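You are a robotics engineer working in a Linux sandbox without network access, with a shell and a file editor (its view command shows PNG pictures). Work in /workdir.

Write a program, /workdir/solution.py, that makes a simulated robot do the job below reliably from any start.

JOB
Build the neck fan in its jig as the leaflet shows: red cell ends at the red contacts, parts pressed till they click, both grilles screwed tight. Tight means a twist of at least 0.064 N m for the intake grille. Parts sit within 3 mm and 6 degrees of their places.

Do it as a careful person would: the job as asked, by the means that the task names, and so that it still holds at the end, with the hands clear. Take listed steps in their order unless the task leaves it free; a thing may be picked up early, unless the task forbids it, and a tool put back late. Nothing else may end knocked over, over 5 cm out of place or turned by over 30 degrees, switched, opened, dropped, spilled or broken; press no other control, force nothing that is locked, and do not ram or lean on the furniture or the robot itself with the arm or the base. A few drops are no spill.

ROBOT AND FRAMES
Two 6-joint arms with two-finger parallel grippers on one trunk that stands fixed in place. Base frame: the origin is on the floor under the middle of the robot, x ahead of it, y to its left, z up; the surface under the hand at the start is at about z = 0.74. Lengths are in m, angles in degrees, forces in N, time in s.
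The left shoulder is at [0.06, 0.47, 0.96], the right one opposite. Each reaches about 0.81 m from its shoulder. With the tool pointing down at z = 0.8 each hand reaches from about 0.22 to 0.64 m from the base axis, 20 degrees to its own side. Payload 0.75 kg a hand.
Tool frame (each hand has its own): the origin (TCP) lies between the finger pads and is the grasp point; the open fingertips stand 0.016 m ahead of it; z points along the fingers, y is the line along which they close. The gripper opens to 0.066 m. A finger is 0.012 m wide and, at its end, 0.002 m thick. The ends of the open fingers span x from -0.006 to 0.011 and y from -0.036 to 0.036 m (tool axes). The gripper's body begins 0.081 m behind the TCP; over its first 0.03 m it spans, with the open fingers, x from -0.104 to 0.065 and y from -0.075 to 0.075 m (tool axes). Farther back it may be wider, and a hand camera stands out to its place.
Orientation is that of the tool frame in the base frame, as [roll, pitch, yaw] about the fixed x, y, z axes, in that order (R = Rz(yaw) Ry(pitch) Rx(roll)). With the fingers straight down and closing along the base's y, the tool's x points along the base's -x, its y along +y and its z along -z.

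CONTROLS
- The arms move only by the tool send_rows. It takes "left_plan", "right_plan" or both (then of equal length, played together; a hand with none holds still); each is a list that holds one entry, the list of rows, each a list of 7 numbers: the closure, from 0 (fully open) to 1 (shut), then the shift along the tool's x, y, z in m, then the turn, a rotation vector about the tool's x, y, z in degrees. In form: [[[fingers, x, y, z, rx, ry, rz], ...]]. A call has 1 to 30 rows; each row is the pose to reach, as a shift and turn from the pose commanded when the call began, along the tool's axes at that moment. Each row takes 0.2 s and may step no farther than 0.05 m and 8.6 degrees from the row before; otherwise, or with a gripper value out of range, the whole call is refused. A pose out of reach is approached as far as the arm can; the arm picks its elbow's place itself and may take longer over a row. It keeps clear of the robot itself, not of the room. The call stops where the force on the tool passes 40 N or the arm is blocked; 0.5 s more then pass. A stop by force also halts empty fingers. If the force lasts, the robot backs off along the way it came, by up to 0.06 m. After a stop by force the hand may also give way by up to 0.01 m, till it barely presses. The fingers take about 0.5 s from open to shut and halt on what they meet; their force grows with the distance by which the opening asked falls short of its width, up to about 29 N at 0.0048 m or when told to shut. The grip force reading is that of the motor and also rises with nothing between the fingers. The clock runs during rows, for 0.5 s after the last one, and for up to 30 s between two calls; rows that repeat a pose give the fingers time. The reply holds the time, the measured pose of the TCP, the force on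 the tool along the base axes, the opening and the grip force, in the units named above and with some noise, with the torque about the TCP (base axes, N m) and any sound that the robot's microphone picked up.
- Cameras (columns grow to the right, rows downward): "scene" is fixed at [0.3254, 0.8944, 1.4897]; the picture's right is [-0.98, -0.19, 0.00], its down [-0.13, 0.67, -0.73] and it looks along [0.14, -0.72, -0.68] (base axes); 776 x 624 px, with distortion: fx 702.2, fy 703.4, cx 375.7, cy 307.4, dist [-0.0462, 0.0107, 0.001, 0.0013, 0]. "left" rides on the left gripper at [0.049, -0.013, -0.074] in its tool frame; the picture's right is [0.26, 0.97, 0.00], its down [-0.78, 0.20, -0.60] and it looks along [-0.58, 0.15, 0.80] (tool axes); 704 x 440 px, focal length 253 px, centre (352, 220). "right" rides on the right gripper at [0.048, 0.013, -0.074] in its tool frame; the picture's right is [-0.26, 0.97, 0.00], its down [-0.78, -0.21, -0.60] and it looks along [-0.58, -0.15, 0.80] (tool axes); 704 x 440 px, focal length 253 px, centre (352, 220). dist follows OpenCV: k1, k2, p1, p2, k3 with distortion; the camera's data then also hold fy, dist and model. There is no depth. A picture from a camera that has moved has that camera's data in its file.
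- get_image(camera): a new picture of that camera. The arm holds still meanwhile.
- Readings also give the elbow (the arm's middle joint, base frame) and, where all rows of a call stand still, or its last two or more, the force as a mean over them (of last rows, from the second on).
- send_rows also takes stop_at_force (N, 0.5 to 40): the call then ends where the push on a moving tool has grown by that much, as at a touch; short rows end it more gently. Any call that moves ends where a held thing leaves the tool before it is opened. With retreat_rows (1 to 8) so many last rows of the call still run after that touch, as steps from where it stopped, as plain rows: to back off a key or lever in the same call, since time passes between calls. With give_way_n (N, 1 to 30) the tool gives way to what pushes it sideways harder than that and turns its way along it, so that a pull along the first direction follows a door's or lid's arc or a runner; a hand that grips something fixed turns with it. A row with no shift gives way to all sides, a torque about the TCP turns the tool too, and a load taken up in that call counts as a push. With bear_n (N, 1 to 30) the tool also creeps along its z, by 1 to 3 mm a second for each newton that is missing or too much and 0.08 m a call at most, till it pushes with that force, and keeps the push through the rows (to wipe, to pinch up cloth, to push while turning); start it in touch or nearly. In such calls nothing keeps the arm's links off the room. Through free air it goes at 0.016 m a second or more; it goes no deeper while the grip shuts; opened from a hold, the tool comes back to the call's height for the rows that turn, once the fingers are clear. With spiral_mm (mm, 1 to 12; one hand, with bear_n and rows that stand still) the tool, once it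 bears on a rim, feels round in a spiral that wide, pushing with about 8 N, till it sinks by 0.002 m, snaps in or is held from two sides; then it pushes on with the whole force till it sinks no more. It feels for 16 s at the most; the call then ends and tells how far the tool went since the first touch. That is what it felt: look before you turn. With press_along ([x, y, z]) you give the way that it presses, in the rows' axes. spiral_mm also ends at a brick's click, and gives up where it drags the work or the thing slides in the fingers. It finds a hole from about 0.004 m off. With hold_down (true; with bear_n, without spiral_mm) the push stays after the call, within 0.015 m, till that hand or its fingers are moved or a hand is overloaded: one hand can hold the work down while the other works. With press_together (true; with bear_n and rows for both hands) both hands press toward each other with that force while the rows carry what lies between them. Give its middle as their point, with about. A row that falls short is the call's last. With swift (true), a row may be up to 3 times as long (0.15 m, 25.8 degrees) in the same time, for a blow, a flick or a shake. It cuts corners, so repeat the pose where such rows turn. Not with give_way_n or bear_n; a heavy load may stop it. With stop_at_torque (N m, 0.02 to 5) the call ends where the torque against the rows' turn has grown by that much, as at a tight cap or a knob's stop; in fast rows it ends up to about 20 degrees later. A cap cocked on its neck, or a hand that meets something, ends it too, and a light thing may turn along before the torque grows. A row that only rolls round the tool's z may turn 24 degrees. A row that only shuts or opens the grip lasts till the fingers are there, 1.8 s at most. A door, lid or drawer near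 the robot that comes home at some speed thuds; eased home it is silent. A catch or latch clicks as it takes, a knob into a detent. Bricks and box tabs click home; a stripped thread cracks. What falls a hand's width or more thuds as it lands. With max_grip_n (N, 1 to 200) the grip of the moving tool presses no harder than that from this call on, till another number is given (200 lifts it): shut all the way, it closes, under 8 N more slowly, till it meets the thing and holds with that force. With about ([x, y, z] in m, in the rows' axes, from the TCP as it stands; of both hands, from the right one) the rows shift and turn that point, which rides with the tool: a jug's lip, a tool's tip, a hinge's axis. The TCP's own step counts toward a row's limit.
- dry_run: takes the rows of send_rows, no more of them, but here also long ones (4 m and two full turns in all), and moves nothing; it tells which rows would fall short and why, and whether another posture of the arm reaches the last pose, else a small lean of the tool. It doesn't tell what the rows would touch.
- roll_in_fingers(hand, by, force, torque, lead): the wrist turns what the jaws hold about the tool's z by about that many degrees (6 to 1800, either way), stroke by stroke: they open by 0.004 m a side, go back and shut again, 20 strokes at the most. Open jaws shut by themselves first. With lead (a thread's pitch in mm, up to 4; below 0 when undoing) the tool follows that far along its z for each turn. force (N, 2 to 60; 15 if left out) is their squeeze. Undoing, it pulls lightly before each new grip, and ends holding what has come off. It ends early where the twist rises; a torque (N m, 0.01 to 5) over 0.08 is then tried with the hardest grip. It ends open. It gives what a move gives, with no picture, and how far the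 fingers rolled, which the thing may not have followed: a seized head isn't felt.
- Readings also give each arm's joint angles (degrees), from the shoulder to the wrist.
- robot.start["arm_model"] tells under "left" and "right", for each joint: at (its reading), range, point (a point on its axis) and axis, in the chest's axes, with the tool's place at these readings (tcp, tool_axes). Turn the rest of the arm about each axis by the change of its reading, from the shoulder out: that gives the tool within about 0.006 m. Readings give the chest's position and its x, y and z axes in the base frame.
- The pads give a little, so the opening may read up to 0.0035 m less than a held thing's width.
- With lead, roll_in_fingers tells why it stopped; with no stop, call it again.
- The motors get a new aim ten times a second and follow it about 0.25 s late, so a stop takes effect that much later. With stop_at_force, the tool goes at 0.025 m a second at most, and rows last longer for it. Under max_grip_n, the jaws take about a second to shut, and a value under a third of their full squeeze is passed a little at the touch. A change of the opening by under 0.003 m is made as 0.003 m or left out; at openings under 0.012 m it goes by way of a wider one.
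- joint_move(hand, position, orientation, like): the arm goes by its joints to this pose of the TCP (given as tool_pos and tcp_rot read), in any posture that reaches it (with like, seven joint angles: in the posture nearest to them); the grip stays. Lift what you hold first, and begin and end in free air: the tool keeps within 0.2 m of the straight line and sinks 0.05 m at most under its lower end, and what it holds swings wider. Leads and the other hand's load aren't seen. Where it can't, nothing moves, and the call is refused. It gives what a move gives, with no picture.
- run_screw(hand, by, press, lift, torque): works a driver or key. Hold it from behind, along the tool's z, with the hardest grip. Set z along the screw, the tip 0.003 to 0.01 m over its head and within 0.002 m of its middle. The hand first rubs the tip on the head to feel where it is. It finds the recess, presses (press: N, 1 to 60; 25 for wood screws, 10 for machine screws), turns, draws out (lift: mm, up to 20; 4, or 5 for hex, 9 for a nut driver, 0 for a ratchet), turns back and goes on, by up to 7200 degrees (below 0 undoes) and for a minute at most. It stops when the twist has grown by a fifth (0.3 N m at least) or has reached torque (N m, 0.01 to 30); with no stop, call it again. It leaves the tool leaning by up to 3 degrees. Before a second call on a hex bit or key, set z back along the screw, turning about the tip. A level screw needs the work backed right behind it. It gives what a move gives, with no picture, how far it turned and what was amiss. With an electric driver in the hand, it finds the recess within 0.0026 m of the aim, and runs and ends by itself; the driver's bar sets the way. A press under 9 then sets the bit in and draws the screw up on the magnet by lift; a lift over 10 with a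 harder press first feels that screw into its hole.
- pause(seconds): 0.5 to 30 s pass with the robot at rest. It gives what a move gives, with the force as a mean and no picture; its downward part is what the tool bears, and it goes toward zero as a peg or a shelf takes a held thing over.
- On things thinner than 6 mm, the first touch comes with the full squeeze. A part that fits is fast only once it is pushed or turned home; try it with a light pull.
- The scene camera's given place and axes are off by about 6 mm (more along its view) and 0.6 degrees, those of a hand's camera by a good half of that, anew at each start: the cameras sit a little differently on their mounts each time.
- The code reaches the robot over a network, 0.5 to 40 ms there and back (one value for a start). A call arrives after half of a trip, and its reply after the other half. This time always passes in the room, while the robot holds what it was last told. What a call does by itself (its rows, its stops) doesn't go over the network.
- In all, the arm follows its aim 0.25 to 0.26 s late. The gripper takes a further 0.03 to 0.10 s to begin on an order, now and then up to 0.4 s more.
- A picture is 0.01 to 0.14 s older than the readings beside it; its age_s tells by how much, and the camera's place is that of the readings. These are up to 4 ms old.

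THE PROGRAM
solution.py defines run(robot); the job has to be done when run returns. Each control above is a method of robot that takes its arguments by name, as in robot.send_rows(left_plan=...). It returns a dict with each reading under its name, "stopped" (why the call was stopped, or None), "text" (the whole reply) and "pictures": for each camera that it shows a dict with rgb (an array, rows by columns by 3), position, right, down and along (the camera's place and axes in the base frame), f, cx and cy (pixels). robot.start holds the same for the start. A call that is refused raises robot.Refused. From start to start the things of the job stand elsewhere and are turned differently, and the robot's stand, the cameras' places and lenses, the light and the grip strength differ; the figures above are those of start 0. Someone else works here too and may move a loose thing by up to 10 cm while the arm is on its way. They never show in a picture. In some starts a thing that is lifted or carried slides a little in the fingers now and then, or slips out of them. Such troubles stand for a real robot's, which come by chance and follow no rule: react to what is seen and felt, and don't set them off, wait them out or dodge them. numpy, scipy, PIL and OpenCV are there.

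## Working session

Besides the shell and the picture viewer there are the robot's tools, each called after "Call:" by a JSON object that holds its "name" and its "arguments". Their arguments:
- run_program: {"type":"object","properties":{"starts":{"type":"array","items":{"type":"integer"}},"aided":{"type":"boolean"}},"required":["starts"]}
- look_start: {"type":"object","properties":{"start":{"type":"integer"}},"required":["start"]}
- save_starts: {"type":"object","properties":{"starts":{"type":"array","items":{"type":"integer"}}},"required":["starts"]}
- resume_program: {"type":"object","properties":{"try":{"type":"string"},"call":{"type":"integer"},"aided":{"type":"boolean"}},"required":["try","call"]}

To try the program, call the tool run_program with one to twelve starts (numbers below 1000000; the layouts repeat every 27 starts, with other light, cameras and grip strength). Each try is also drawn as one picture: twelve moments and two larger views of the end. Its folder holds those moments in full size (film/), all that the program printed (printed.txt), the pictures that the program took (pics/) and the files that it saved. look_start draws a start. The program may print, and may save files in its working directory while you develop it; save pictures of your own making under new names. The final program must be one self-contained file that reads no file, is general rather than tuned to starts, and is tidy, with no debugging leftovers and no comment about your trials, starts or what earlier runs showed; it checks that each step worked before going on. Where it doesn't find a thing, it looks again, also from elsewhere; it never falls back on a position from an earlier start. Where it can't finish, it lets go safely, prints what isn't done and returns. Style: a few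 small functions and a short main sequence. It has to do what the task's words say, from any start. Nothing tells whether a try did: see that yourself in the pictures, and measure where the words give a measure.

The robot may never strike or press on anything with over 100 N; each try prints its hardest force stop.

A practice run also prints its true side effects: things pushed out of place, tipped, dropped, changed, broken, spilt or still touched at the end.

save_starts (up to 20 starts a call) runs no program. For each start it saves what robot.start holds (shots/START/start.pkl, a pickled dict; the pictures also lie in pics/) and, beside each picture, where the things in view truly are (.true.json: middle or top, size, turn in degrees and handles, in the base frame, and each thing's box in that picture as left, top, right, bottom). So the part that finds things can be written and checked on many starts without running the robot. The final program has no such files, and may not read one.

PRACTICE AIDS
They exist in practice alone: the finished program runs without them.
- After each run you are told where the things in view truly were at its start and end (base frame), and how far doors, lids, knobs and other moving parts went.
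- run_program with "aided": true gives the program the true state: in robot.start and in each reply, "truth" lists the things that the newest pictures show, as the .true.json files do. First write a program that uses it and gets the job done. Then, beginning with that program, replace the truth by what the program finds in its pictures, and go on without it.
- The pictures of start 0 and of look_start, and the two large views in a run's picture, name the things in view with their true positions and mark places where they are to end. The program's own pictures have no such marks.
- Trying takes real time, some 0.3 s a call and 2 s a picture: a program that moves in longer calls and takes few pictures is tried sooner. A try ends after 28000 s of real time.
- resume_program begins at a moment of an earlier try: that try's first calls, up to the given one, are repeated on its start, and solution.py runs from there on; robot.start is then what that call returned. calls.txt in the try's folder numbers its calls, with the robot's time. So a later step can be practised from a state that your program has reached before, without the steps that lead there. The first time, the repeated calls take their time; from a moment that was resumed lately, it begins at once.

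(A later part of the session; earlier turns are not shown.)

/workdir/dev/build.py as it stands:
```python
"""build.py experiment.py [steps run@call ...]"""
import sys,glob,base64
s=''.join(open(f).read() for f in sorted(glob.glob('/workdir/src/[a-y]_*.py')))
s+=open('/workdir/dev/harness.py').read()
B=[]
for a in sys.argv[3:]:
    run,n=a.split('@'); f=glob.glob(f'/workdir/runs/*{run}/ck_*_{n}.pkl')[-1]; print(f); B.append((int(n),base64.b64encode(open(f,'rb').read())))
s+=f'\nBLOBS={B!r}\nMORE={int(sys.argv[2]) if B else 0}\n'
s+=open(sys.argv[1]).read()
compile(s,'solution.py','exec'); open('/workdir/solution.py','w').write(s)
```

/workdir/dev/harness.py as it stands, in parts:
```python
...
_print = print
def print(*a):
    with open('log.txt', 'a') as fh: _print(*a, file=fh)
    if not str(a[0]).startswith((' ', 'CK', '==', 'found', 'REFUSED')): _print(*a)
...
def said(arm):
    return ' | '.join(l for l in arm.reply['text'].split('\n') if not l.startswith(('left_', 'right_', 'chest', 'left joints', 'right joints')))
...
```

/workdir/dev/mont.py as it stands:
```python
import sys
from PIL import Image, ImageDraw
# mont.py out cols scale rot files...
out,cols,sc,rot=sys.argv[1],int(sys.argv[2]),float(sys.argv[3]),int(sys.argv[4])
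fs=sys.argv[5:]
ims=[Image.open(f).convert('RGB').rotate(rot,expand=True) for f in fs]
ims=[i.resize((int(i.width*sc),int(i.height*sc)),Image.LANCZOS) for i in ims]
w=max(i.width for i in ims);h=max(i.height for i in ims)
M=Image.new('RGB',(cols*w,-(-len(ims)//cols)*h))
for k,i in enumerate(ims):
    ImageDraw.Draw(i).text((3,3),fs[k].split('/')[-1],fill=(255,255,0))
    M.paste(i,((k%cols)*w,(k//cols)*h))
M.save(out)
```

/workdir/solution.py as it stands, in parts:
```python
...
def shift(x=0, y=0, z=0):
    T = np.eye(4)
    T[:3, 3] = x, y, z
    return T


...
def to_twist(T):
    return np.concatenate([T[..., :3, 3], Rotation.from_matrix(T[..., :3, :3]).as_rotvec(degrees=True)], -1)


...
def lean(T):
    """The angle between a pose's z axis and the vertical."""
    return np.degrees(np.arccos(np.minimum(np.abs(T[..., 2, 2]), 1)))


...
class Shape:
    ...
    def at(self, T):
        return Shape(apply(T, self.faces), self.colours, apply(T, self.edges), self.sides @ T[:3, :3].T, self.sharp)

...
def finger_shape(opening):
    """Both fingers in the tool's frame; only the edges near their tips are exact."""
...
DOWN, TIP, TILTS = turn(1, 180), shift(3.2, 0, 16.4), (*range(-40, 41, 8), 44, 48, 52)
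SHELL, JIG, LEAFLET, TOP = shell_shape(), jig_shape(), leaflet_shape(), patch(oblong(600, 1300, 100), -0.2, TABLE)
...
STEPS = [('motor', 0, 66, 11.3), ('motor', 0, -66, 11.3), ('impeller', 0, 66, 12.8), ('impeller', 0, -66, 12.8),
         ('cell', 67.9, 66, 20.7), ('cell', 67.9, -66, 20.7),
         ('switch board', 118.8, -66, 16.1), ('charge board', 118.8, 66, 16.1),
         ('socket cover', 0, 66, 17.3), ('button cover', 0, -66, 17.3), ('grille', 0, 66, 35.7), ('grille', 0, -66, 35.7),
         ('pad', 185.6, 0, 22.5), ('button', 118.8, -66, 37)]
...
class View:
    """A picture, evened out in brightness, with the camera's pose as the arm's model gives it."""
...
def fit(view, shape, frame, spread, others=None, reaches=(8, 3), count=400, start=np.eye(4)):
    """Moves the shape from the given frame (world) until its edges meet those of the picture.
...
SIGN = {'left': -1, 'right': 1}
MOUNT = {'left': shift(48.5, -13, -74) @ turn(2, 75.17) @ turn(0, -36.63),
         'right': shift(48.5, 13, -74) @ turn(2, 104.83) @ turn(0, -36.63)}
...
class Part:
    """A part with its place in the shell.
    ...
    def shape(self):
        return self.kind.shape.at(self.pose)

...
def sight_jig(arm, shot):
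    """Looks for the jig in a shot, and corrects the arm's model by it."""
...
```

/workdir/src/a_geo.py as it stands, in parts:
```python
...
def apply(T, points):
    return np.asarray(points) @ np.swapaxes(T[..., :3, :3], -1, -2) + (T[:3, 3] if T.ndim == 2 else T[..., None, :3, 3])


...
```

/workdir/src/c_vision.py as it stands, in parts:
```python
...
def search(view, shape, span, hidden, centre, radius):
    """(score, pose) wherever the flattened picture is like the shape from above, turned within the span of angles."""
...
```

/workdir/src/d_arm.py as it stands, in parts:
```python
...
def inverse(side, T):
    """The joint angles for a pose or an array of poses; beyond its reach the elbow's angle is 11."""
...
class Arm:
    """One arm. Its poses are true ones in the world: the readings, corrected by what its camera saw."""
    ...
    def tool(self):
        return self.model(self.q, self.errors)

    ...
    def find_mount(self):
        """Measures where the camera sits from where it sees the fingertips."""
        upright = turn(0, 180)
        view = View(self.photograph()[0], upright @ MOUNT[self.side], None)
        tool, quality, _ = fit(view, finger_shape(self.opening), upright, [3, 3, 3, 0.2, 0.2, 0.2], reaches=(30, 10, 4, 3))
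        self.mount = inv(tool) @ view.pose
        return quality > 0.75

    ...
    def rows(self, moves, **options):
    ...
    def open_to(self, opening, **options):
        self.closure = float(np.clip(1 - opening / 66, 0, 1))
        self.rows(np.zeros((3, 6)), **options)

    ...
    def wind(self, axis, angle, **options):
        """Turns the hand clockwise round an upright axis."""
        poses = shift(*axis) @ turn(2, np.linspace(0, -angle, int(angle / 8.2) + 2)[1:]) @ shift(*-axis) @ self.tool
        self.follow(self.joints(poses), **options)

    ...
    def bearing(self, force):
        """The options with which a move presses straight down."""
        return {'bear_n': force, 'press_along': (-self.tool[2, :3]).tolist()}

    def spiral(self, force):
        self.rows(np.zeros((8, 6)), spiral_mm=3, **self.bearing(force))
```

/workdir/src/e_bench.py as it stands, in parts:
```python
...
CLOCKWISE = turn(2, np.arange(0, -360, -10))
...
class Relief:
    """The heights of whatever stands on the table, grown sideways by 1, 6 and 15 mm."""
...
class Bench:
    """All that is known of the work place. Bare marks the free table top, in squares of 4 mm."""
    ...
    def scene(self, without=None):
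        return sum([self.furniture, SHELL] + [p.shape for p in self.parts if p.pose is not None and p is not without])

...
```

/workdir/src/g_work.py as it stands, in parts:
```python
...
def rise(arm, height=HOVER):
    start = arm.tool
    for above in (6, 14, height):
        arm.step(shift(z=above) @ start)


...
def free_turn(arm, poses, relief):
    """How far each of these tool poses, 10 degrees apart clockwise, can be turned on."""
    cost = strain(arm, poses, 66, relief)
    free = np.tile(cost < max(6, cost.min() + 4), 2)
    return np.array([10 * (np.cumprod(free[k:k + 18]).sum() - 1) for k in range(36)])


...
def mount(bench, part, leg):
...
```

```bash
cd /workdir && cat > dev/g1.py <<'EOF'
import sys,json; sys.path.insert(0,'/workdir')
from solution import *
import solution as S
from PIL import Image
np.set_printoptions(precision=1,suppress=True,linewidth=170)
def load(f,S0):
    j=json.load(open(f+'.json')); j['rgb']=np.array(Image.open(f+'.png').convert('RGB'))
    T=np.eye(4); T[:3,0],T[:3,1],T[:3,2]=j['right'],j['down'],j['along']; T[:3,3]=np.array(j['position'])*1000-[S0[0]-83.5,S0[1],740]
    U,_,V=np.linalg.svd(T[:3,:3]); T[:3,:3]=U@V
    side='left' if 'left' in f else 'right'
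    return View(j,T,finger_shape(66).at(inv(MOUNT[side])))
parts=[Part(*s) for s in STEPS]
asm=sum([SHELL]+[p.kind.shape.at(p.goal) for p in parts[:11]])
for f in sys.argv[1:]:
    v=load('/workdir/runs/048_start164/pics/'+f,(454,70))
    fr,q,_=max((fit(v,JIG,shift(x,y),[20,20,10,4,4,4],asm,reaches=(20,10,4,3),count=800) for x in (-12,0,12) for y in (-12,0,12)),key=lambda r:r[1])
    v.pose=inv(fr)@v.pose
    fr2,q2,_=fit(v,asm,np.eye(4),[8,8,4,3,3,5],JIG,reaches=(20,10,4,3),count=900)
    print(f,'jig',to_twist(fr),round(q,2),'shell',to_twist(fr2),round(q2,2))
EOF
python dev/g1.py 933_left 953_left 1009_left 1028_left 1067_right 1074_right 1093_left 1121_left
cd runs/048_start164/pics; python ../../../dev/mont.py /workdir/v/a.png 2 1.35 0 1028_left.png 1074_right.png 1093_left.png ../../049_start164/pics/1105_left.png
```

```text
933_left jig [ 6.2  4.8 -7.9  1.5 -1.5 -1.5] 0.78 shell [-0.5  0.1  2.5  0.7  0.5  0.2] 0.77
953_left jig [ 5.9  5.  -8.3  1.5 -1.6 -1.7] 0.78 shell [ 1.  -0.2  2.9  0.8  0.6  0.2] 0.76
1009_left jig [ 5.9  5.  -8.8  1.8 -1.9 -1.6] 0.81 shell [ 1.   0.5  3.1  0.3  0.8 -0.3] 0.81
1028_left jig [ 5.5  4.3 -8.   1.7 -1.6 -1.6] 0.84 shell [ 1.1  0.6  2.1  0.4  0.6 -0.3] 0.79
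1067_right jig [ 1.8 -6.6 -9.3 -1.4 -1.4  2.7] 0.82 shell [ 1.   1.2  0.7 -0.3  0.5 -0.6] 0.68
1074_right jig [ 0.6 -5.1 -5.1  0.4 -1.   2.9] 0.7 shell [ 0.9  0.6 -3.7 -2.2  0.3 -0.6] 0.59
1093_left jig [10.2  4.1 -0.3  1.4 -1.4 -1.1] 0.67 shell [-5.  -2.8  9.1 -0.6  1.2 -5.9] 0.43
1121_left jig [ 9.6  4.1 -5.3  0.5 -0.8 -1. ] 0.72 shell [ 2.7  3.5  0.5 -0.7  2.  -0.5] 0.23
```

View /workdir/v/a.png

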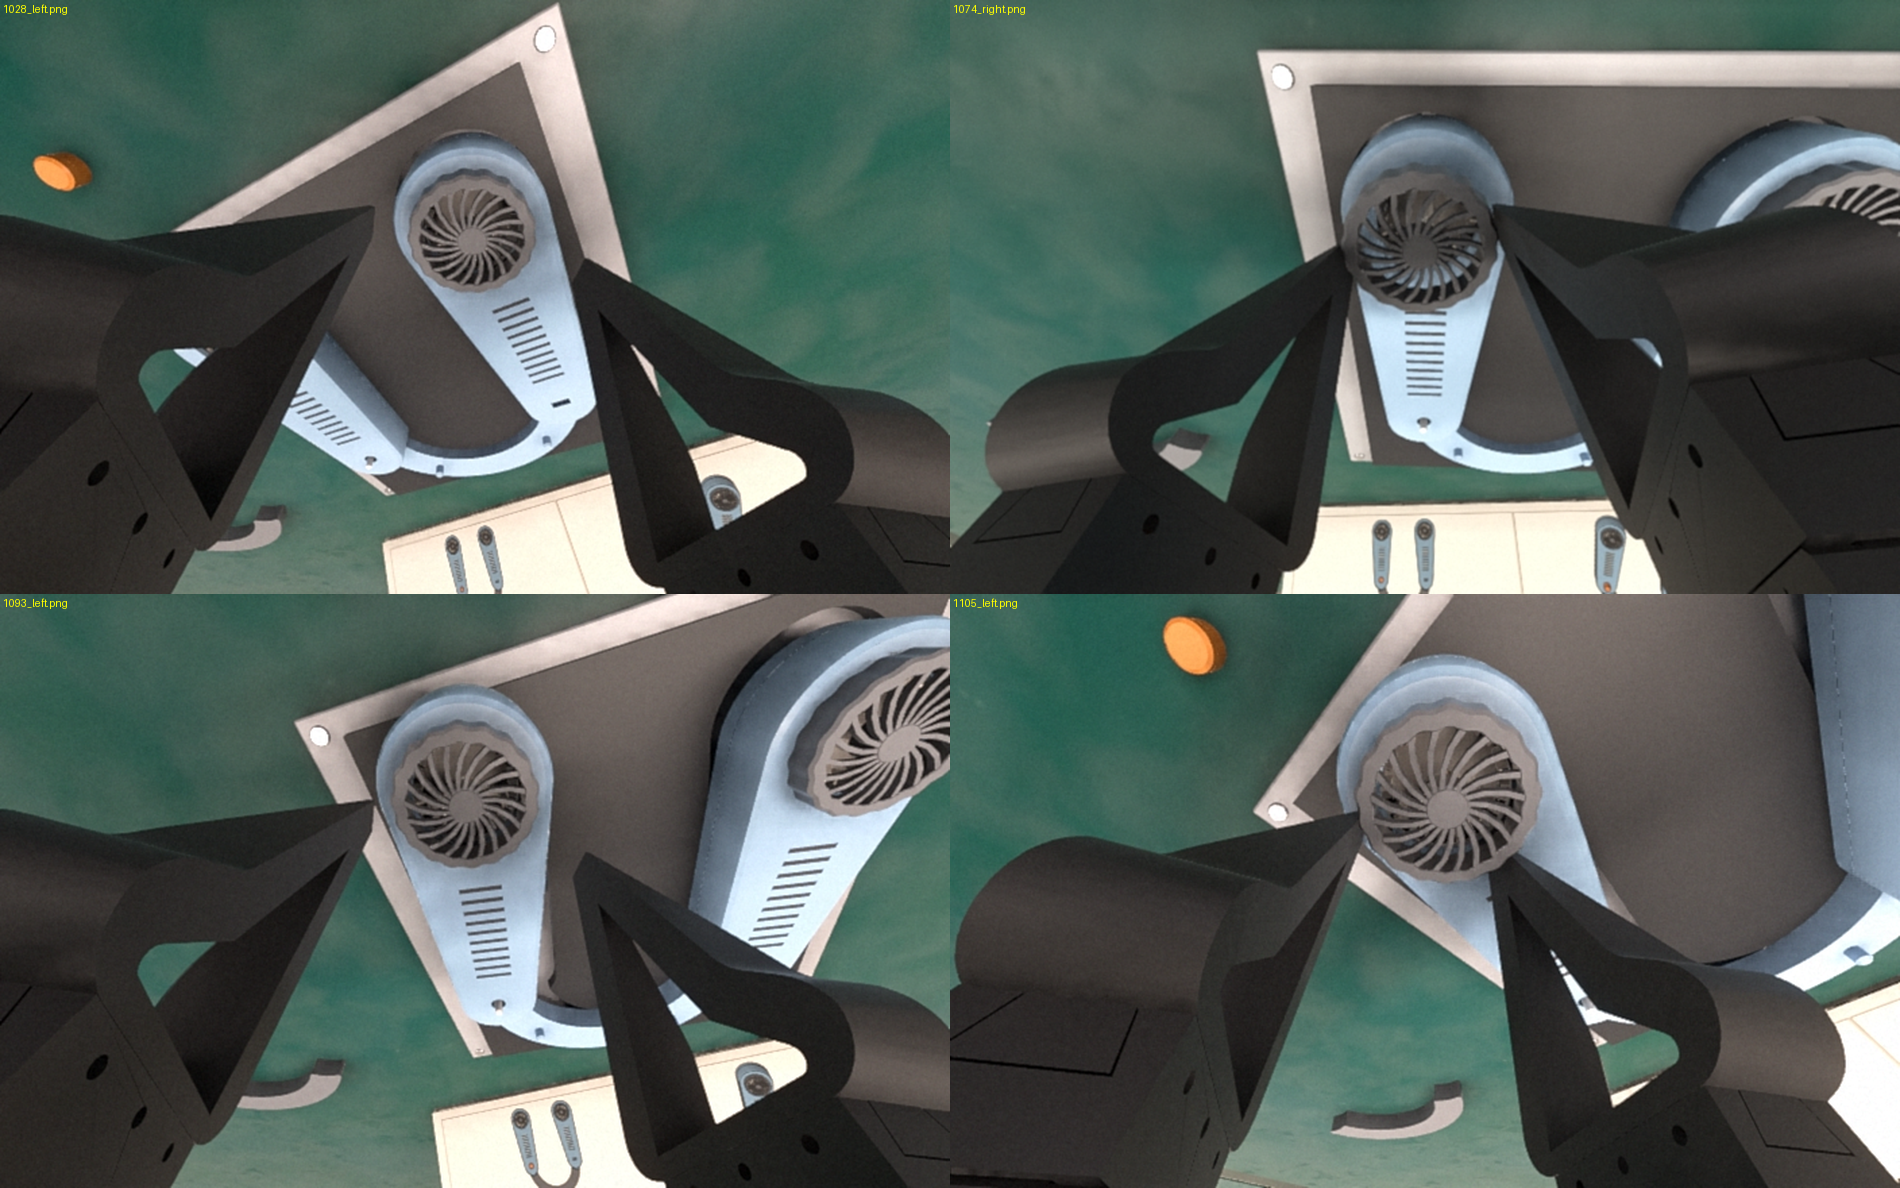

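```bash
cd /workdir && grep -n "def stroke" -A36 runs/042_start134/solution.py | cut -c1-160; python - <<'EOF'
import glob,re
import numpy as np
for f in sorted(glob.glob('/workdir/runs/04[2-7]*/log.txt')):
    out='';z=None
    for l in open(f):
        s=l.strip()
        if s.startswith(('touch','spiral')):
            z0=float(s.split('[')[1].split(']')[0].split()[2]); z=None; kind=s[0]
        elif s.startswith('regrip'): z=float(s.split('[')[1].split(']')[0].split()[2]); w=float(s.split()[-1])
        elif s.startswith('stroke'):
            zz=float(s.split('[')[2].split(']')[0].split()[2])
            out+= f' || {kind}{z0:.1f} ->{zz:.1f}:' if z is None else f' {z:.0f}{zz-z:+.1f}'+('W' if w>50 else '')
    if out: print(f.split('/')[-2],out)
EOF
```

```text
042_start108  || t1.2 ->40.6: 41-0.4 41-0.5 41-0.8 41-0.7 40-0.6 41-0.3 || s1.3 ->41.2: 38-0.3 40-0.6 42-0.5 38-0.4 40-0.6 41-0.4
042_start109  || t1.3 ->39.4: 41-0.4 38-0.7 41-0.4 41-0.4 41-0.6 40-0.4
042_start116  || s1.4 ->41.6: 40-0.5 41-0.5 40-1.2 41-0.6 40-0.5 42-0.3 || t0.1 ->42.1: 40-0.6 40-0.7 40-0.4 40-0.5 39-0.6 40-0.9
042_start117  || s0.6 ->40.0: 40-0.5 40-0.5 40-0.5 40-0.4 41-0.2 40-0.4 || t0.7 ->42.2: 42+3.0 42+8.6 41-0.4 43+0.1 41+0.0 42+10.2 45-0.3 46+1.0 45+0.0 45-0.2 44+0.3 40+0.6W 46+0.8
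042_start118  || t1.1 ->41.0: 39-0.5 41-0.6 39-0.8 41-0.5 42-0.8 39-0.7 || s1.7 ->41.5: 42-0.2 42-0.2 42-0.5 41-0.1 42+0.1 41+9.4 41+0.4 38-0.1 39+1.5
042_start120  || s-0.0 ->40.2: 36-0.2 38-0.5 40-0.3 40-0.6 41-0.7 41-0.1 || t1.4 ->42.2: 40-0.5 41-0.7 41-0.4 41-0.7 40-0.6 40-0.2
042_start130  || t0.7 ->39.1: 41-0.6 42-0.5 41-0.9 41-0.6 41-0.5 39-0.3 || s1.4 ->41.6: 43+0.6 41+0.3 42-0.2 41+9.5 41-0.3 42+0.3 43+0.1 39+2.7 43-2.0
042_start134  || s1.3 ->40.8: 42-0.7 40-0.6 41-0.4 41-0.7 40-0.6 41-0.4 || t0.9 ->40.8: 38-0.2 39-0.2 42-0.3 40-0.3 42-0.5 41+6.6 36-0.5W 43+0.1 43+0.1 || s4.5 ->46.4: 44-0.9 42-4.7
043_start117  || t1.1 ->43.0: 42-0.4 39-0.6 40-0.1 41-0.8 43-0.4 41-0.5 40-1.0 42-0.6 40-0.6 41-0.3
045_start135  || t1.1 ->39.6: 39-0.8 41-0.7 41-0.4 41-0.6 41-0.4 41-0.4 || s1.2 ->41.5: 40-0.5 41-0.4 39-0.6 40-0.6 41-0.7 41-0.2
045_start136  || s2.1 ->40.7: 40-0.7 40-0.6 39-0.4 41-0.8 41-0.5 39-0.2 || s0.7 ->39.7: 41-0.1 41-0.5 38-0.7 38-0.5 40-0.6 41-0.3
045_start138  || s0.7 ->40.3: 40-0.7 42-0.3 41-0.6 40-0.8 40-0.6 42-0.2 || s1.0 ->39.6: 42-0.7 40-1.5 41-1.1 40-0.4 40-0.7 39+0.8
045_start140  || s1.2 ->43.3: 41-0.6 39-0.4 41-0.5 40-0.4 42-0.4 41-0.2 || s1.7 ->38.8: 42-0.4 40-0.8 40-0.5 38-0.7 40-0.4 41-0.1
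045_start143  || s1.3 ->42.2: 40-0.6 41-0.6 39-0.5 39-0.8 41-0.7 41-0.4 || s1.1 ->41.4: 37-0.5 39-0.6 40-0.2 39-0.6 38-0.3 39-0.4
045_start144  || t1.5 ->41.3: 41-0.8 41-0.2 40-0.4 38-0.6 41-0.4 42-0.2 || t0.7 ->42.7: 43-0.4 43-1.0 42-0.9 38-0.0 40-0.6 40-0.7 43-0.3 40-0.4 38-0.6 41+0.0
045_start145  || t1.2 ->41.9: 41-0.6 40-0.2 41-0.3 40-0.4 41-0.4 41-0.6 || t0.5 ->44.0: 42-1.7 43-0.5 39-0.8 42-0.4 42-0.1 42-0.3 41-0.4 39-0.8 43-0.5
045_start146  || s0.5 ->40.3: 41-0.6 41-0.3 40-0.7 42-0.6 41-0.6 41-0.3 || s1.5 ->45.7: 43+0.1 42-0.0 44-0.0 41+0.2 43+0.1 41+0.1 42+0.1 44+0.0 43-0.0 44+0.2 43-0.1 44-0.3
045_start149  || s0.5 ->40.8: 40-0.7 42-0.8 38-0.9 39-0.5 41-0.5 38-0.4 || t0.8 ->41.5: 41-0.5 42-1.3 40-0.6 38-0.5 44-1.0 41-0.4 33+0.5W 43-0.5 41-1.4 39-0.4
045_start156  || t0.3 ->40.9: 42-0.4 41-0.6 41-0.8 41-0.8 41-0.6 42-0.3 || t1.5 ->42.0: 41-0.4 41-0.0 41-0.2 42-0.3 41-0.7 42-0.4 40+0.5 40-0.2 41+1.3
045_start157  || t1.0 ->40.9: 40-0.5 40-0.5 41-0.7 39-0.5 41-0.7 40+0.3 || s1.8 ->41.8: 43-3.2 40-0.6 42-0.5 41-0.6 43-0.6 41+0.0 39-0.4 42-0.6 40-0.2
045_start161  || s0.4 ->40.7: 39-0.3 40-0.6 41-0.7 42-0.8 42-0.7 42-0.4 || t1.3 ->42.1: 38-0.5 39-0.7 39-0.1 41-0.4 42-0.5 40-0.3
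```

```bash
cd /workdir && grep -n "def screw" -B14 -A36 runs/042_start134/solution.py | cut -c1-170; grep -n "def wind" -A12 runs/042_start134/solution.py;  grep -n "def wind" -A12 runs/043_start117/solution.py; grep -h "stroke\|twist\|regrip" runs/042_start130/log.txt | tail -22 | cut -c1-170
```

```text
1337-
1338-def twist_tight(arm, axis, angle):
1339-    """One stroke; whether the thread came to its stop and bore a firm twist."""
1340-    start = arm.tool  #dev
1341-    arm.wind(axis, max(angle, 5), stop_at_torque=0.1)
1342-    log('  stroke', angle, 'did', to_twist(arm.tool @ inv(start))[5], arm.q, (arm.tool @ TIP)[:3, 3], arm.opening, arm.force, arm.moment, (arm.reply['stopped'] or ''
1343-    for _ in range(5 if arm.reply['stopped'] else 0):
1344-        arm.wind(axis, 2.5)
1345-        log('     twist', arm.moment, to_twist(arm.tool @ inv(start))[5], arm.opening)
1346-        if arm.moment[2] > 0.3:
1347-            return True
1348-    return False
1349-
1350-
1351:def screw(bench, part, arm, shell):
1352-    """Turns the held grille down its thread, stroke by stroke, till it is tight."""
1353-    relief, axis = Relief(bench.scene(without=part)), part.goal[:3, 3]
1354-    angle = free_turn(arm, shift(*axis) @ CLOCKWISE @ shift(*-axis) @ arm.tool, relief)[0]
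1355-    turner, start, stroke = best_stroke(bench, part, relief)
1356-    arm.load, part.pose = None, part.goal
1357-    for _ in range(1800 // max(stroke, 40)):
1358-        tight = twist_tight(arm, apply(shell, axis), angle)
1359-        arm.open_to(66)
1360-        rise(arm, 25)
1361-        if tight:
1362-            return
1363-        arm, angle = turner, stroke
1364-        arm.open_to(66)
1365-        bench.travel(arm, arm.joints(shift(z=35) @ start))
1366-        shell = sight_shell(bench, arm, arm.view(*arm.photograph()))
1367-        lower(arm, shell @ start, 1.5)
1368-        arm.open_to(0)
1369-        log('  regrip', (arm.tool @ TIP)[:3, 3], arm.opening)
1370-    raise Trouble('it does not get tight')
1371-
1372-
1373-def mount(bench, part, leg):
1374-    shell = set_in(bench, leg.arm, leg.target)
1375-    if part.name == 'grille':
1376-        screw(bench, part, leg.arm, shell)
1377-    elif part.name == 'pad':
1378-        lay_on(bench, part, leg.arm)
1379-    else:
1380-        snap_in(bench, part, leg.arm, shell @ leg.target @ leg.arm.grip)
1381-    part.fitted = True
1382-
1383-
1384-# ---------------------------------------------------------------- the job
1385-
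1386-def advance(bench, part):
1387-    """Takes a part one leg farther: to a handier spot, or into its place. A pose that fails is shunned afterward."""
758:    def wind(self, axis, angle, **options):
759-        """Turns the hand clockwise round an upright axis."""
760-        poses = shift(*axis) @ turn(2, np.linspace(0, -angle, int(angle / 8.2) + 2)[1:]) @ shift(*-axis) @ self.tool
761-        self.follow(self.joints(poses), **options)
762-
763-    def miss(self, T):
764-        """Where the fingertips are, counted from where they would be at T."""
765-        return ((self.tool - T) @ TIP)[:3, 3]
766-
767-    def push(self, force):
768-        """Adds this much downward force at the fingertips, by asking of each joint what that force would bend it."""
769-        levers = ((self.model(self.q + np.eye(6), self.errors) - self.tool) @ TIP)[:, 2, 3] * np.degrees(0.001)
770-        self.change(np.degrees(-force * levers / STIFFNESS), 2 + int(abs(force) / 4))
763:    def wind(self, axis, angle, **options):
764-        """Turns the hand clockwise round an upright axis."""
765-        poses = shift(*axis) @ turn(2, np.linspace(0, -angle, int(angle / 8.2) + 2)[1:]) @ shift(*-axis) @ self.tool
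766-        self.follow(self.joints(poses), **options)
767-
768-    def miss(self, T):
769-        """Where the fingertips are, counted from where they would be at T."""
770-        return ((self.tool - T) @ TIP)[:3, 3]
771-
772-    def push(self, force):
773-        """Adds this much downward force at the fingertips, by asking of each joint what that force would bend it."""
774-        levers = ((self.model(self.q + np.eye(6), self.errors) - self.tool) @ TIP)[:, 2, 3] * np.degrees(0.001)
775-        self.change(np.degrees(-force * levers / STIFFNESS), 2 + int(abs(force) / 4))
     twist [-0.05 -0.1   0.2 ] -77.19 46.6
     twist [-0.07 -0.04  0.74] -78.09 46.6
  stroke 50 did -49.12 [ 38.06  62.67  37.76  13.8   71.68 -59.17] [ -1.28 -66.47  41.58] 45.5 [-1.3 -1.5  3.6] [-0.1  -0.06  0.09] 
  regrip [ -0.32 -66.01  42.56] 46.2
  stroke 120 did -119.53 [ 37.97  62.92  36.91  13.77  72.71 -65.19] [ -0.96 -65.46  43.18] 46.2 [-3.8  3.8  0.8] [ 0.01 -0.11  0.07] 
  regrip [ -0.75 -65.63  41.47] 46.2
  stroke 120 did -119.9 [ 38.31  63.3   36.3   12.83  72.93 -64.93] [ -0.92 -66.04  41.74] 46.2 [-4.4  4.1 -0.4] [-0.04 -0.15  0.06] 
  regrip [ -1.3  -65.98  42.26] 46.2
  stroke 120 did -119.88 [ 37.85  62.86  37.32  14.21  72.25 -65.61] [ -0.87 -65.68  42.1 ] 46.2 [-6.8  5.2  0.3] [ 0.01 -0.07  0.07] 
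  regrip [ -1.76 -65.5   40.76] 46.2
  stroke 120 did -119.73 [ 37.71  61.76  37.91  14.01  72.64 -65.57] [ -0.13 -63.55  50.29] 46.2 [-8.8  7.1 -0.4] [-0.02  0.03  0.06] 
  regrip [ -0.81 -65.68  40.96] 46.2
  stroke 120 did -120.1 [ 38.06  63.    37.25  13.65  71.97 -65.74] [ -0.42 -66.28  40.68] 46.2 [-8.4  6.6  2. ] [-0.1  -0.41  0.03] 
  regrip [  0.01 -66.4   42.17] 46.2
  stroke 120 did -120.08 [ 38.33  63.86  35.05  12.95  73.71 -64.7 ] [ -0.68 -67.26  42.45] 45.9 [-9.3  7.7 -0.2] [-0.13 -0.35  0.07] 
  regrip [  0.91 -66.12  43.07] 45.1
  stroke 120 did -119.57 [ 38.3   63.51  35.62  12.91  73.41 -63.99] [ -0.69 -66.65  43.14] 45.1 [-7.9  7.2  2.5] [ 0.01 -0.05  0.07] 
  regrip [ -1.37 -65.64  39.26] 45.5
  stroke 120 did -119.48 [ 37.92  63.54  35.88  13.78  73.42 -64.76] [ -0.76 -65.32  41.99] 45.5 [-9.   7.1 -1.7] [-0.08  0.03  0.06] 
  regrip [ -0.76 -65.7   43.16] 45.5
  stroke 120 did -62.6 [42.16 54.33 54.47  0.43 54.8  -0.77] [ -0.13 -65.76  41.19] 45.5 [ 0.4 -0.6  1.9] [-0.13  0.24 -0.15] stopped in row 9 (left hand): the torque gre
     twist [ 0.04 -0.28  0.78] -63.43 45.5
```

```bash
cd /workdir && ls runs/048_start164/pics | grep png | sort -n | head -30 | tr '\n' ' '; python - <<'EOF'
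import sys,json,pickle,glob; sys.path.insert(0,'/workdir')
from solution import *
np.set_printoptions(precision=3,suppress=True,linewidth=170)
for f in sorted(glob.glob('shots/*/start.pkl'))[:4]:
    s=pickle.load(open(f,'rb'))
    for side in SIGN:
        j=s['pictures'][side]; T=np.eye(4); T[:3,0],T[:3,1],T[:3,2]=j['right'],j['down'],j['along']; T[:3,3]=np.array(j['position'])*1000
        A=shift(*np.multiply(s[side+'_tool_pos'],1000)); A[:3,:3]=Rotation.from_euler('xyz',s[side+'_tcp_rot'],degrees=True).as_matrix()
        print(f,side,to_twist(inv(MOUNT[side])@inv(A)@T))
EOF
```

```text
000_left.png 000_right.png 000_scene.png 003_left.png 005_left.png 008_left.png 011_left.png 016_left.png 020_left.png 021_right.png 026_right.png 028_right.png 032_right.png 034_right.png 038_right.png 041_right.png 044_right.png 046_right.png 048_right.png 050_right.png 053_right.png 056_left.png 058_left.png 061_left.png 063_left.png 065_left.png 067_left.png 073_right.png 084_right.png 099_right.png shots/0/start.pkl left [0.801 1.306 0.298 0.028 0.037 0.028]
shots/0/start.pkl right [-0.411 -0.37   0.688  0.019  0.004  0.01 ]
shots/1/start.pkl left [ 0.064 -0.845 -1.07  -0.052  0.011 -0.075]
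shots/1/start.pkl right [ 0.267 -0.394  0.901 -0.022 -0.006 -0.156]
shots/10/start.pkl left [ 1.223  0.824  0.068 -0.064  0.02   0.023]
shots/10/start.pkl right [-0.48   0.105  0.675 -0.051 -0.006  0.021]
shots/11/start.pkl left [ 1.825  0.665 -0.758  0.049  0.063 -0.019]
shots/11/start.pkl right [-0.291 -0.114  0.943 -0.042  0.029 -0.069]
```

```bash
cd /workdir && cat > dev/g2.py <<'EOF'
import sys,json; sys.path.insert(0,'/workdir')
from solution import *
from PIL import Image
np.set_printoptions(precision=2,suppress=True,linewidth=170)
D='/workdir/runs/048_start164/pics/'
def shot(f,opening=66):
    j=json.load(open(D+f+'.json')); j['rgb']=np.array(Image.open(D+f+'.png').convert('RGB'))
    T=np.eye(4); T[:3,0],T[:3,1],T[:3,2]=j['right'],j['down'],j['along']; T[:3,3]=np.array(j['position'])*1000-[0,0,740]
    U,_,V=np.linalg.svd(T[:3,:3]); T[:3,:3]=U@V
    side=f.split('_')[1]
    return j,inverse(side,T@inv(MOUNT[side])),opening
arms=[]
for side,m,cs in (('left','003','005 008 011 016 020'),('right','021','026 028 032 034 038')):
    a=Arm.__new__(Arm); a.side=side; a.opening=66; a.load=None
    a.mount,a.stand,a.errors,a.sightings=MOUNT[side],arms[0].stand if arms else shift(-420,-60),np.zeros(18),[]
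    a.photograph=lambda:shot(m+'_'+side)
    print(a.find_mount())
    for c in cs.split(): sight_jig(a,shot(c+'_'+side))
    print(len(a.sightings),a.errors); arms.append(a)
open('/tmp/cal164.py','w').write('CAL='+repr([(a.mount.tolist(),a.stand.tolist(),a.errors.tolist()) for a in arms])+'\n')
a=arms[1]; a.q=shot('1074_right')[1]; print(a.q,(a.tool@TIP)[:3,3],lean(a.tool))
EOF
python dev/g2.py; grep -n "def spiral" -B8 -A4 src/d_arm.py; grep -n "def feel_in" -A14 src/g_work.py
```

```text
True
5 [-0.15 -0.3   0.4   3.02 -0.68  0.57 15.34 13.91 -0.22  0.06 -0.06 -1.25 -0.16 -0.11 -0.09 -0.06 -0.14 -0.  ]
True
5 [ -0.1   -0.34   0.65   1.81  -1.67   1.96   8.12 -12.55   1.31  -0.08   0.05   1.54   0.15  -0.1   -0.11   0.08   0.02   0.01]
[57.17 56.72 46.03 -2.03 80.1  39.85] [ -2.97 -67.67  53.91] 1.6624069752279016
183-        t0, f0 = self.tool, self.force  #dev
184-        self.rows(np.zeros((4, 6)), give_way_n=1)
185-        log('  ease', f0, self.force, self.miss(t0))
186-
187-    def bearing(self, force):
188-        """The options with which a move presses straight down."""
189-        return {'bear_n': force, 'press_along': (-self.tool[2, :3]).tolist()}
190-
191:    def spiral(self, force):
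192-        self.rows(np.zeros((8, 6)), spiral_mm=3, **self.bearing(force))
137:def feel_in(bench, arm, pose, force):
138-    """Feels round for the fit for as long as that gains depth; returns the height that is left."""
139-    for _ in range(3):
140-        height = arm.miss(pose)[2]
141-        if height < 1.5 or bench.clicked:
142-            break
143-        arm.spiral(force)
144-        log('  spiral', arm.miss(pose), arm.force)
145-        if arm.miss(pose)[2] > height - 4:
146-            break
147-    return arm.miss(pose)[2]
148-
149-
150-def set_in(bench, arm, target):
151-    """Guides the held part down into its place; returns the shell's pose."""
```

```bash
cd /workdir && cat > dev/g3.py <<'EOF'
def tell(robot, arm, tag):
    r = robot.get_image(camera='right')
    T = {t['name'] + str(round(t['centre'][1] * 10)): (t['centre'], t['yaw'], t['tilt']) for t in r['truth'] if t['name'] in ('intake grille', 'neck fan shell', 'button cover')}
    _print(tag, arm.q, (arm.tool @ TIP)[:3, 3], arm.opening, arm.force, arm.moment, said(arm)[:260]); _print('     ', T)

def _run(robot):
    bench = Bench(robot)
    for a, (m, s, e) in zip(bench.arms, CAL): a.mount, a.stand, a.errors = np.array(m), np.array(s), np.array(e)
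    for p in bench.parts[:11]: p.pose, p.fitted = p.goal, True
    part, arm = bench.parts[11], bench.arms[1]
    arm.closure = 1.0
    tell(robot, arm, 'start')
    EXP(robot, bench, part, arm)
EOF
cat > /tmp/e1.py <<'EOF'
def EXP(robot, bench, part, arm):
    arm.spiral(9); tell(robot, arm, 'spiral')
    relief, axis = Relief(bench.scene(without=part)), part.goal[:3, 3]
    angle = free_turn(arm, shift(*axis) @ CLOCKWISE @ shift(*-axis) @ arm.tool, relief)[0]
    axis = (arm.tool @ TIP @ shift(-1.5))[:3, 3]
    _print('angle', angle, axis)
    arm.wind(axis, angle, stop_at_torque=0.1, **arm.bearing(3)); tell(robot, arm, 'stroke')
    arm.open_to(66); tell(robot, arm, 'open')
    rise(arm, 25); tell(robot, arm, 'risen')
EOF
cat /tmp/cal164.py dev/g3.py /tmp/e1.py > /tmp/exp.py; cd dev; python build.py /tmp/exp.py; grep -n "def hold" -A4 ../src/b_models.py
```

```text
80:def hold(x, y, z, yaw, tilt):
81-    """The tool's pose in a part's frame, with the fingertips at x, y, z: their middle, or their lower end if tilted."""
82-    return shift(x, y, z + abs(tilt) / 60) @ turn(2, yaw) @ turn(1, -tilt) @ DOWN @ inv(TIP @ shift(np.clip(tilt / 8, -4, 4)))
83-
84-
```

Call:
{"name": "resume_program", "arguments": {"try": "048_start164", "call": 1019, "aided": true}}

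```text
start 164: the program ran to its end; ended at 1570 s after 11 calls; force stops 0; side effects: neck shell was pushed out of place; neck grille2 is still touched; neck switch does not stay where it was left; neck cover2 does not stay where it was left; neck charger does not stay where it was left; neck cover1 does not stay where it was left; picture: runs/050_start164/film.png
truly, at the start (base frame, m): blower motor middle [0.502, -0.107, 0.745], turned 146.0 degrees; white impeller middle [0.324, -0.132, 0.749], turned 173.0 degrees; purple cell middle [0.31, 0.344, 0.754], turned -92.0 degrees; charge board middle [0.361, 0.248, 0.748], turned -135.0 degrees; socket cover middle [0.505, 0.26, 0.749], turned -90.0 degrees; intake grille middle [0.488, -0.166, 0.745], turned -92.0 degrees; blower motor middle [0.302, -0.211, 0.745], turned -140.0 degrees; white impeller middle [0.411, -0.204, 0.749], turned 155.0 degrees; purple cell middle [0.308, 0.3, 0.754], turned -92.0 degrees; switch board middle [0.252, -0.275, 0.746], turned -100.0 degrees; button cover middle [0.454, 0.423, 0.749], turned -118.0 degrees; intake grille middle [0.337, -0.318, 0.745], turned -15.0 degrees; orange button middle [0.281, -0.018, 0.745], turned 13.0 degrees; neck pad middle [0.577, -0.243, 0.747], turned -102.0 degrees; neck fan shell middle [0.454, 0.07, 0.765], turned -90.0 degrees; cell cradle middle [0.309, 0.323, 0.744], turned -92.0 degrees
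truly, at the end (base frame, m): white impeller middle [0.363, 0.137, 0.774], turned -154.0 degrees; purple cell middle [0.425, 0.136, 0.803], turned -87.0 degrees; charge board middle [0.469, 0.137, 0.828], turned -91.0 degrees; socket cover middle [0.41, 0.137, 0.802], turned -91.0 degrees; blower motor middle [0.365, 0.004, 0.771], turned 114.0 degrees; white impeller middle [0.362, 0.005, 0.776], turned 112.0 degrees; purple cell middle [0.423, 0.004, 0.806], turned -93.0 degrees; switch board middle [0.466, 0.005, 0.835], turned 89.0 degrees; button cover middle [0.409, 0.005, 0.804], turned -90.0 degrees; intake grille middle [0.353, 0.005, 0.795], turned -110.0 degrees; orange button middle [0.281, -0.018, 0.745], turned 13.0 degrees; neck pad middle [0.577, -0.243, 0.747], turned -102.0 degrees; neck fan shell middle [0.436, 0.071, 0.814], turned -91.0 degrees; cell cradle middle [0.309, 0.322, 0.744], turned -92.0 degrees; leaflet middle [0.75, 0.095, 0.873], turned -83.0 degrees
start [57.09 58.06 45.43 -1.5  79.28 39.88] [ -2.88 -65.36  43.49] 46.800000000000004 [ -6.8 -12.5   8.5] [ 0.38  0.07 -0.02] t: 1542.1
      {'intake grille1': ([0.371, 0.137, 0.781], -120.0, 0), 'button cover0': ([0.424, 0.004, 0.767], -90.0, 0), 'intake grille0': ([0.37, 0.005, 0.783], -15.0, 0), 'neck fan shell1': ([0.454, 0.07, 0.765], -91.0, 0)}
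spiral [57.68 57.02 47.78 -3.04 77.17 43.82] [ -3.46 -65.66  41.9 ] 46.800000000000004 [ 8.5 -6.   6.7] [-0.31 -0.18  0.01] t: 1558.9 | the right tool went since the first touch: [-0.0008, -0.0003, -0.0018]
      {'intake grille1': ([0.37, 0.137, 0.781], -120.0, 0), 'button cover0': ([0.424, 0.005, 0.767], -90.0, 0), 'intake grille0': ([0.369, 0.005, 0.783], -18.0, 0), 'neck fan shell1': ([0.453, 0.071, 0.765], -90.0, 0)}
angle 120 [ -1.99 -65.35  41.91]
stroke [ 56.99  56.23  49.45  -0.93  76.14 162.22] [ -1.22 -63.04  41.43] 46.800000000000004 [15.4  1.8  7.4] [-0.17 -0.14  0.09] t: 1562.6
      {'intake grille1': ([0.37, 0.136, 0.781], -120.0, 0), 'button cover0': ([0.424, 0.004, 0.767], -90.0, 0), 'intake grille0': ([0.369, 0.004, 0.783], -138.0, 0), 'neck fan shell1': ([0.453, 0.069, 0.765], -91.0, 0)}
open [ 57.71  56.25  49.61  -0.34  76.14 162.3 ] [ -9.56 -58.79  40.38] 66.0 [10.9 -0.4  2.7] [ 0.   -0.26  0.08] t: 1564.0
      {'intake grille1': ([0.371, 0.136, 0.781], -120.0, 0), 'button cover0': ([0.424, 0.004, 0.767], -90.0, 0), 'intake grille0': ([0.369, 0.004, 0.783], -135.0, 0), 'neck fan shell1': ([0.453, 0.069, 0.765], -91.0, 0)}
risen [ 59.35  54.42  48.64   0.27  79.12 162.61] [-25.96 -49.87  63.6 ] 66.0 [ 4.  -1.9 -3.1] [ 0.05 -0.11  0.01] t: 1569.7
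      {'intake grille1': ([0.355, 0.137, 0.791], -118.0, 26), 'button cover0': ([0.409, 0.005, 0.804], -90.0, 26), 'intake grille0': ([0.353, 0.005, 0.795], -110.0, 26), 'neck fan shell1': ([0.436, 0.071, 0.814], -91.0, 26)}
wall 46 cpu 0
```

```bash
cd /workdir && python - <<'EOF'
import glob,re,sys
import numpy as np
sys.path.insert(0,'/workdir')
from scipy.spatial.transform import Rotation
def tip(l,side):
    p=np.array(eval(re.search(side+r'_tool_pos: (\[.*?\])',l)[1]))*1000; r=eval(re.search(side+r'_tcp_rot: (\[.*?\])',l)[1])
    return p+Rotation.from_euler('xyz',r,degrees=True).apply([3.2,0,16.4])
def w(l,side): return float(re.search(side+r'_gripper_width: (\S+)',l)[1])*1000
for f in sorted(glob.glob('/workdir/runs/045*/replies.txt')):
    L=[l for l in open(f) if ' send_rows ' in l[:20]]
    out='';oth=[]
    for i in range(1,len(L)-3):
        for side in ('left','right'):
            a,b=w(L[i-1],side),w(L[i],side)
            if b>a+4 and int(L[i].split()[0][1:])==int(L[i-1].split()[0][1:])+1:
                j=np.linalg.norm((tip(L[i],side)-tip(L[i-1],side))[:2]); j2=max(np.linalg.norm((tip(L[i+k],side)-tip(L[i-1],side))[:2]) for k in (1,2))
                if 'give_way' in L[i-1][:60]: oth.append(f'{j:.0f}/{j2:.0f}')
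                elif b>65 and a>44 and a<62: out+=f' {j:.0f}/{j2:.0f}'
    print(f.split('/')[-2],out,'\n        eased:',' '.join(oth))
EOF
cat > /tmp/e1.py <<'EOF'
def EXP(robot, bench, part, arm):
    arm.spiral(9); tell(robot, arm, 'spiral')
    relief, axis = Relief(bench.scene(without=part)), part.goal[:3, 3]
    angle = free_turn(arm, shift(*axis) @ CLOCKWISE @ shift(*-axis) @ arm.tool, relief)[0]
    axis = (arm.tool @ TIP @ shift(-1.5))[:3, 3]
    _print('angle', angle, axis)
    arm.wind(axis, angle, stop_at_torque=0.1, **arm.bearing(3)); tell(robot, arm, 'stroke')
    for k in range(3): arm.rows(np.zeros((4, 6)), give_way_n=1); tell(robot, arm, 'eased')
    arm.open_to(66); tell(robot, arm, 'open')
    rise(arm, 25); tell(robot, arm, 'risen')
EOF
cat /tmp/cal164.py dev/g3.py /tmp/e1.py > /tmp/exp.py; cd dev; python build.py /tmp/exp.py
```

```text
045_start135  1/290 1/398 1/3 2/2 2/2 0/3 2/3 0/6 1/3 0/371 0/10 0/6 2/3 1/4 1/2 1/1 1/4 
        eased: 1/3 0/1 1/4 1/3 1/3 1/5 1/5 1/3 0/2 2/1 0/2 2/7 1/6 1/4 0/8 1/7 0/4 0/4 0/7 2/3 0/5 1/2
045_start136  2/312 1/129 1/370 1/7 0/6 0/5 1/4 2/3 1/4 0/2 0/167 9/10 1/3 1/5 1/5 1/2 2/4 0/3 
        eased: 0/5 0/5 0/5 2/3 2/2 0/2 1/3 0/3 1/2 1/1 2/1 1/4 4/7 0/6 0/5 2/1 1/4 1/11 1/3
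045_start138  0/266 5/9 0/4 0/5 0/5 1/3 0/5 0/3 0/224 4/10 0/4 0/4 1/4 3/7 1/3 1/3 
        eased: 1/5 1/3 1/5 1/4 1/5 3/8 0/5 1/2 0/3 0/2 1/2 1/5 0/2 1/5 1/4 1/5 2/6 4/5 1/5 1/4 1/5 1/3 4/6 1/5
045_start140  2/347 2/129 0/3 0/3 1/1 0/5 1/4 0/6 2/3 0/7 1/5 0/5 0/5 1/2 0/3 0/4 
        eased: 1/4 0/5 0/3 0/2 0/4 1/4 1/2 1/2 0/4 0/5 1/5 1/5 1/5 1/3
045_start143  1/233 1/118 1/3 2/2 2/5 2/2 1/3 1/3 1/3 0/192 34/36 0/6 0/3 0/4 0/4 3/2 1/3 
        eased: 0/3 1/4 1/3 1/10 1/4 0/4 0/2 0/3 1/0 1/5 1/1 0/4 2/5 1/5 1/2 10/14 1/3
045_start144  2/257 2/19 2/6 1/4 1/2 0/2 1/2 1/3 0/4 1/223 3/6 1/4 1/3 1/4 0/3 2/1 2/4 0/3 0/3 0/5 2/3 
        eased: 1/5 0/5 1/7 2/5 1/4 1/1 0/2 1/4 1/3 1/2 0/6 0/3 1/3 1/5 0/3 1/6 1/3
045_start145  3/344 2/4 0/5 0/6 0/4 0/6 0/6 1/3 0/264 2/4 1/1 3/2 0/3 0/3 1/2 0/3 0/5 0/3 2/4 
        eased: 0/3 1/3 0/7 2/6 0/4 0/8 0/5 1/2 0/1 0/5 1/6 1/4 0/2 1/7 0/2 1/6 2/2
045_start146  2/274 7/10 1/3 1/3 0/4 0/2 0/4 1/4 0/344 8/13 0/6 0/5 0/4 0/4 0/6 0/4 0/4 0/4 0/5 1/5 1/4 1/2 
        eased: 2/2 1/1 1/5 0/4 1/7 1/6 0/4 1/3 0/3 0/3 0/5 0/3 0/6 0/3 2/5 0/3 1/3 1/7 1/2 0/1 0/5 3/2
045_start149  0/331 1/411 4/6 0/6 1/2 1/4 1/3 1/3 1/4 1/294 2/4 1/5 1/3 1/2 3/2 2/3 1/2 1/3 0/4 3/2 1/3 
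        eased: 0/7 1/3 1/7 1/4 2/6 0/11 1/5 1/2 0/2 2/2 1/6 2/6 1/1 0/1 2/0 3/2 2/6
045_start156  2/292 1/6 1/3 3/2 2/3 2/3 2/2 1/4 0/276 2/6 0/2 1/3 1/2 0/1 1/2 0/1 1/2 2/1 1/4 
        eased: 2/3 1/7 0/2 1/9 1/7 0/4 1/4 1/3 0/4 1/5 0/1 1/6 1/4 2/5 1/2 3/2 2/4 0/4 1/3
045_start157  0/293 0/5 0/5 0/4 0/5 0/4 0/6 1/4 0/276 0/13 0/3 1/5 1/3 0/3 0/4 0/5 1/6 1/5 1/2 
        eased: 0/5 1/4 1/2 0/6 0/3 1/3 0/5 0/5 1/2 2/1 0/4 0/9 0/6 1/2 1/4 1/5 0/2 0/8 2/2
045_start161  2/266 0/373 11/13 1/3 1/5 0/4 2/4 1/6 1/4 0/192 0/3 2/2 1/3 1/2 1/4 1/1 1/4 
        eased: 1/3 0/6 1/4 1/3 0/6 0/2 1/4 1/2 0/3 3/8 3/3 1/5 1/3 1/6 1/2 3/1 1/3
```

Call:
{"name": "resume_program", "arguments": {"try": "048_start164", "call": 1019, "aided": true}}

```text
start 164: the program ran to its end; ended at 1574 s after 17 calls; force stops 0; side effects: neck shell was pushed out of place; neck grille2 is still touched; picture: runs/051_start164/film.png
truly, at the start (base frame, m): blower motor middle [0.502, -0.107, 0.745], turned 146.0 degrees; white impeller middle [0.324, -0.132, 0.749], turned 173.0 degrees; purple cell middle [0.31, 0.344, 0.754], turned -92.0 degrees; charge board middle [0.361, 0.248, 0.748], turned -135.0 degrees; socket cover middle [0.505, 0.26, 0.749], turned -90.0 degrees; intake grille middle [0.488, -0.166, 0.745], turned -92.0 degrees; blower motor middle [0.302, -0.211, 0.745], turned -140.0 degrees; white impeller middle [0.411, -0.204, 0.749], turned 155.0 degrees; purple cell middle [0.308, 0.3, 0.754], turned -92.0 degrees; switch board middle [0.252, -0.275, 0.746], turned -100.0 degrees; button cover middle [0.454, 0.423, 0.749], turned -118.0 degrees; intake grille middle [0.337, -0.318, 0.745], turned -15.0 degrees; orange button middle [0.281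, -0.018, 0.745], turned 13.0 degrees; neck pad middle [0.577, -0.243, 0.747], turned -102.0 degrees; neck fan shell middle [0.454, 0.07, 0.765], turned -90.0 degrees; cell cradle middle [0.309, 0.323, 0.744], turned -92.0 degrees
truly, at the end (base frame, m): white impeller middle [0.363, 0.137, 0.774], turned -154.0 degrees; socket cover middle [0.41, 0.137, 0.802], turned -91.0 degrees; intake grille middle [0.355, 0.137, 0.791], turned -117.0 degrees; white impeller middle [0.362, 0.005, 0.776], turned 112.0 degrees; switch board middle [0.466, 0.005, 0.835], turned 89.0 degrees; button cover middle [0.409, 0.005, 0.804], turned -90.0 degrees; intake grille middle [0.353, 0.005, 0.794], turned -108.0 degrees; orange button middle [0.281, -0.018, 0.745], turned 13.0 degrees; neck pad middle [0.577, -0.243, 0.747], turned -102.0 degrees; neck fan shell middle [0.436, 0.071, 0.814], turned -90.0 degrees; cell cradle middle [0.309, 0.322, 0.744], turned -92.0 degrees; leaflet middle [0.75, 0.095, 0.873], turned -83.0 degrees
[-0.3  -0.2   0.06] t: 1558.9 | the right tool went since the first touch: [-0.0008, -0.0003, -0.0018]
      {'intake grille1': ([0.37, 0.137, 0.781], -120.0, 0), 'button cover0': ([0.424, 0.005, 0.767], -90.0, 0), 'intake grille0': ([0.369, 0.005, 0.783], -18.0, 0), 'neck fan shell1': ([0.453, 0.071, 0.765], -90.0, 0)}
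angle 120 [ -2.19 -65.35  41.81]
stroke [ 57.04  56.19  49.46  -1.06  76.23 162.4 ] [ -1.41 -63.27  41.71] 46.800000000000004 [15.5  3.3  5.5] [-0.14 -0.08  0.09] t: 1562.5
      {'intake grille1': ([0.37, 0.136, 0.781], -120.0, 1), 'button cover0': ([0.424, 0.004, 0.767], -90.0, 1), 'intake grille0': ([0.369, 0.004, 0.783], -138.0, 1), 'neck fan shell1': ([0.453, 0.069, 0.766], -91.0, 1)}
eased [ 57.03  56.09  49.65  -1.02  76.04 162.48] [ -1.4  -63.25  41.72] 46.800000000000004 [14.8  3.   5.5] [-0.16 -0.13  0.1 ] t: 1564.0
      {'intake grille1': ([0.37, 0.136, 0.781], -120.0, 1), 'button cover0': ([0.424, 0.004, 0.767], -90.0, 1), 'intake grille0': ([0.369, 0.004, 0.783], -138.0, 1), 'neck fan shell1': ([0.453, 0.069, 0.766], -91.0, 1)}
eased [ 57.02  56.09  49.65  -1.02  76.05 162.58] [ -1.39 -63.26  41.72] 46.800000000000004 [13.6  1.7  4.3] [-0.14 -0.13  0.09] t: 1565.3
      {'intake grille1': ([0.37, 0.136, 0.781], -120.0, 0), 'button cover0': ([0.424, 0.004, 0.767], -90.0, 0), 'intake grille0': ([0.369, 0.004, 0.783], -138.0, 1), 'neck fan shell1': ([0.453, 0.069, 0.766], -91.0, 0)}
eased [ 57.02  56.09  49.65  -1.02  76.05 162.58] [ -1.39 -63.26  41.72] 46.800000000000004 [14.6  1.2  4.4] [-0.14 -0.16  0.1 ] t: 1566.7
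      {'intake grille1': ([0.37, 0.136, 0.781], -120.0, 0), 'button cover0': ([0.424, 0.004, 0.767], -90.0, 0), 'intake grille0': ([0.369, 0.004, 0.783], -138.0, 1), 'neck fan shell1': ([0.453, 0.069, 0.766], -91.0, 0)}
open [ 57.75  56.02  49.9   -0.42  76.04 162.57] [ -9.93 -59.11  41.17] 66.0 [10.5 -0.5  2.8] [-0.04 -0.18  0.04] t: 1568.1
      {'intake grille1': ([0.371, 0.136, 0.781], -120.0, 0), 'button cover0': ([0.424, 0.004, 0.767], -90.0, 0), 'intake grille0': ([0.369, 0.004, 0.783], -135.0, 0), 'neck fan shell1': ([0.453, 0.07, 0.765], -91.0, 0)}
risen [ 59.5   54.22  48.81   0.14  78.9  162.68] [-26.51 -48.94  64.71] 66.0 [ 6.4  3.5 -2.5] [-0.06 -0.1   0.11] t: 1574.0
      {'intake grille1': ([0.355, 0.137, 0.791], -118.0, 26), 'button cover0': ([0.409, 0.005, 0.804], -90.0, 26), 'intake grille0': ([0.353, 0.005, 0.794], -108.0, 27), 'neck fan shell1': ([0.436, 0.071, 0.814], -90.0, 26)}
wall 63 cpu 0
```

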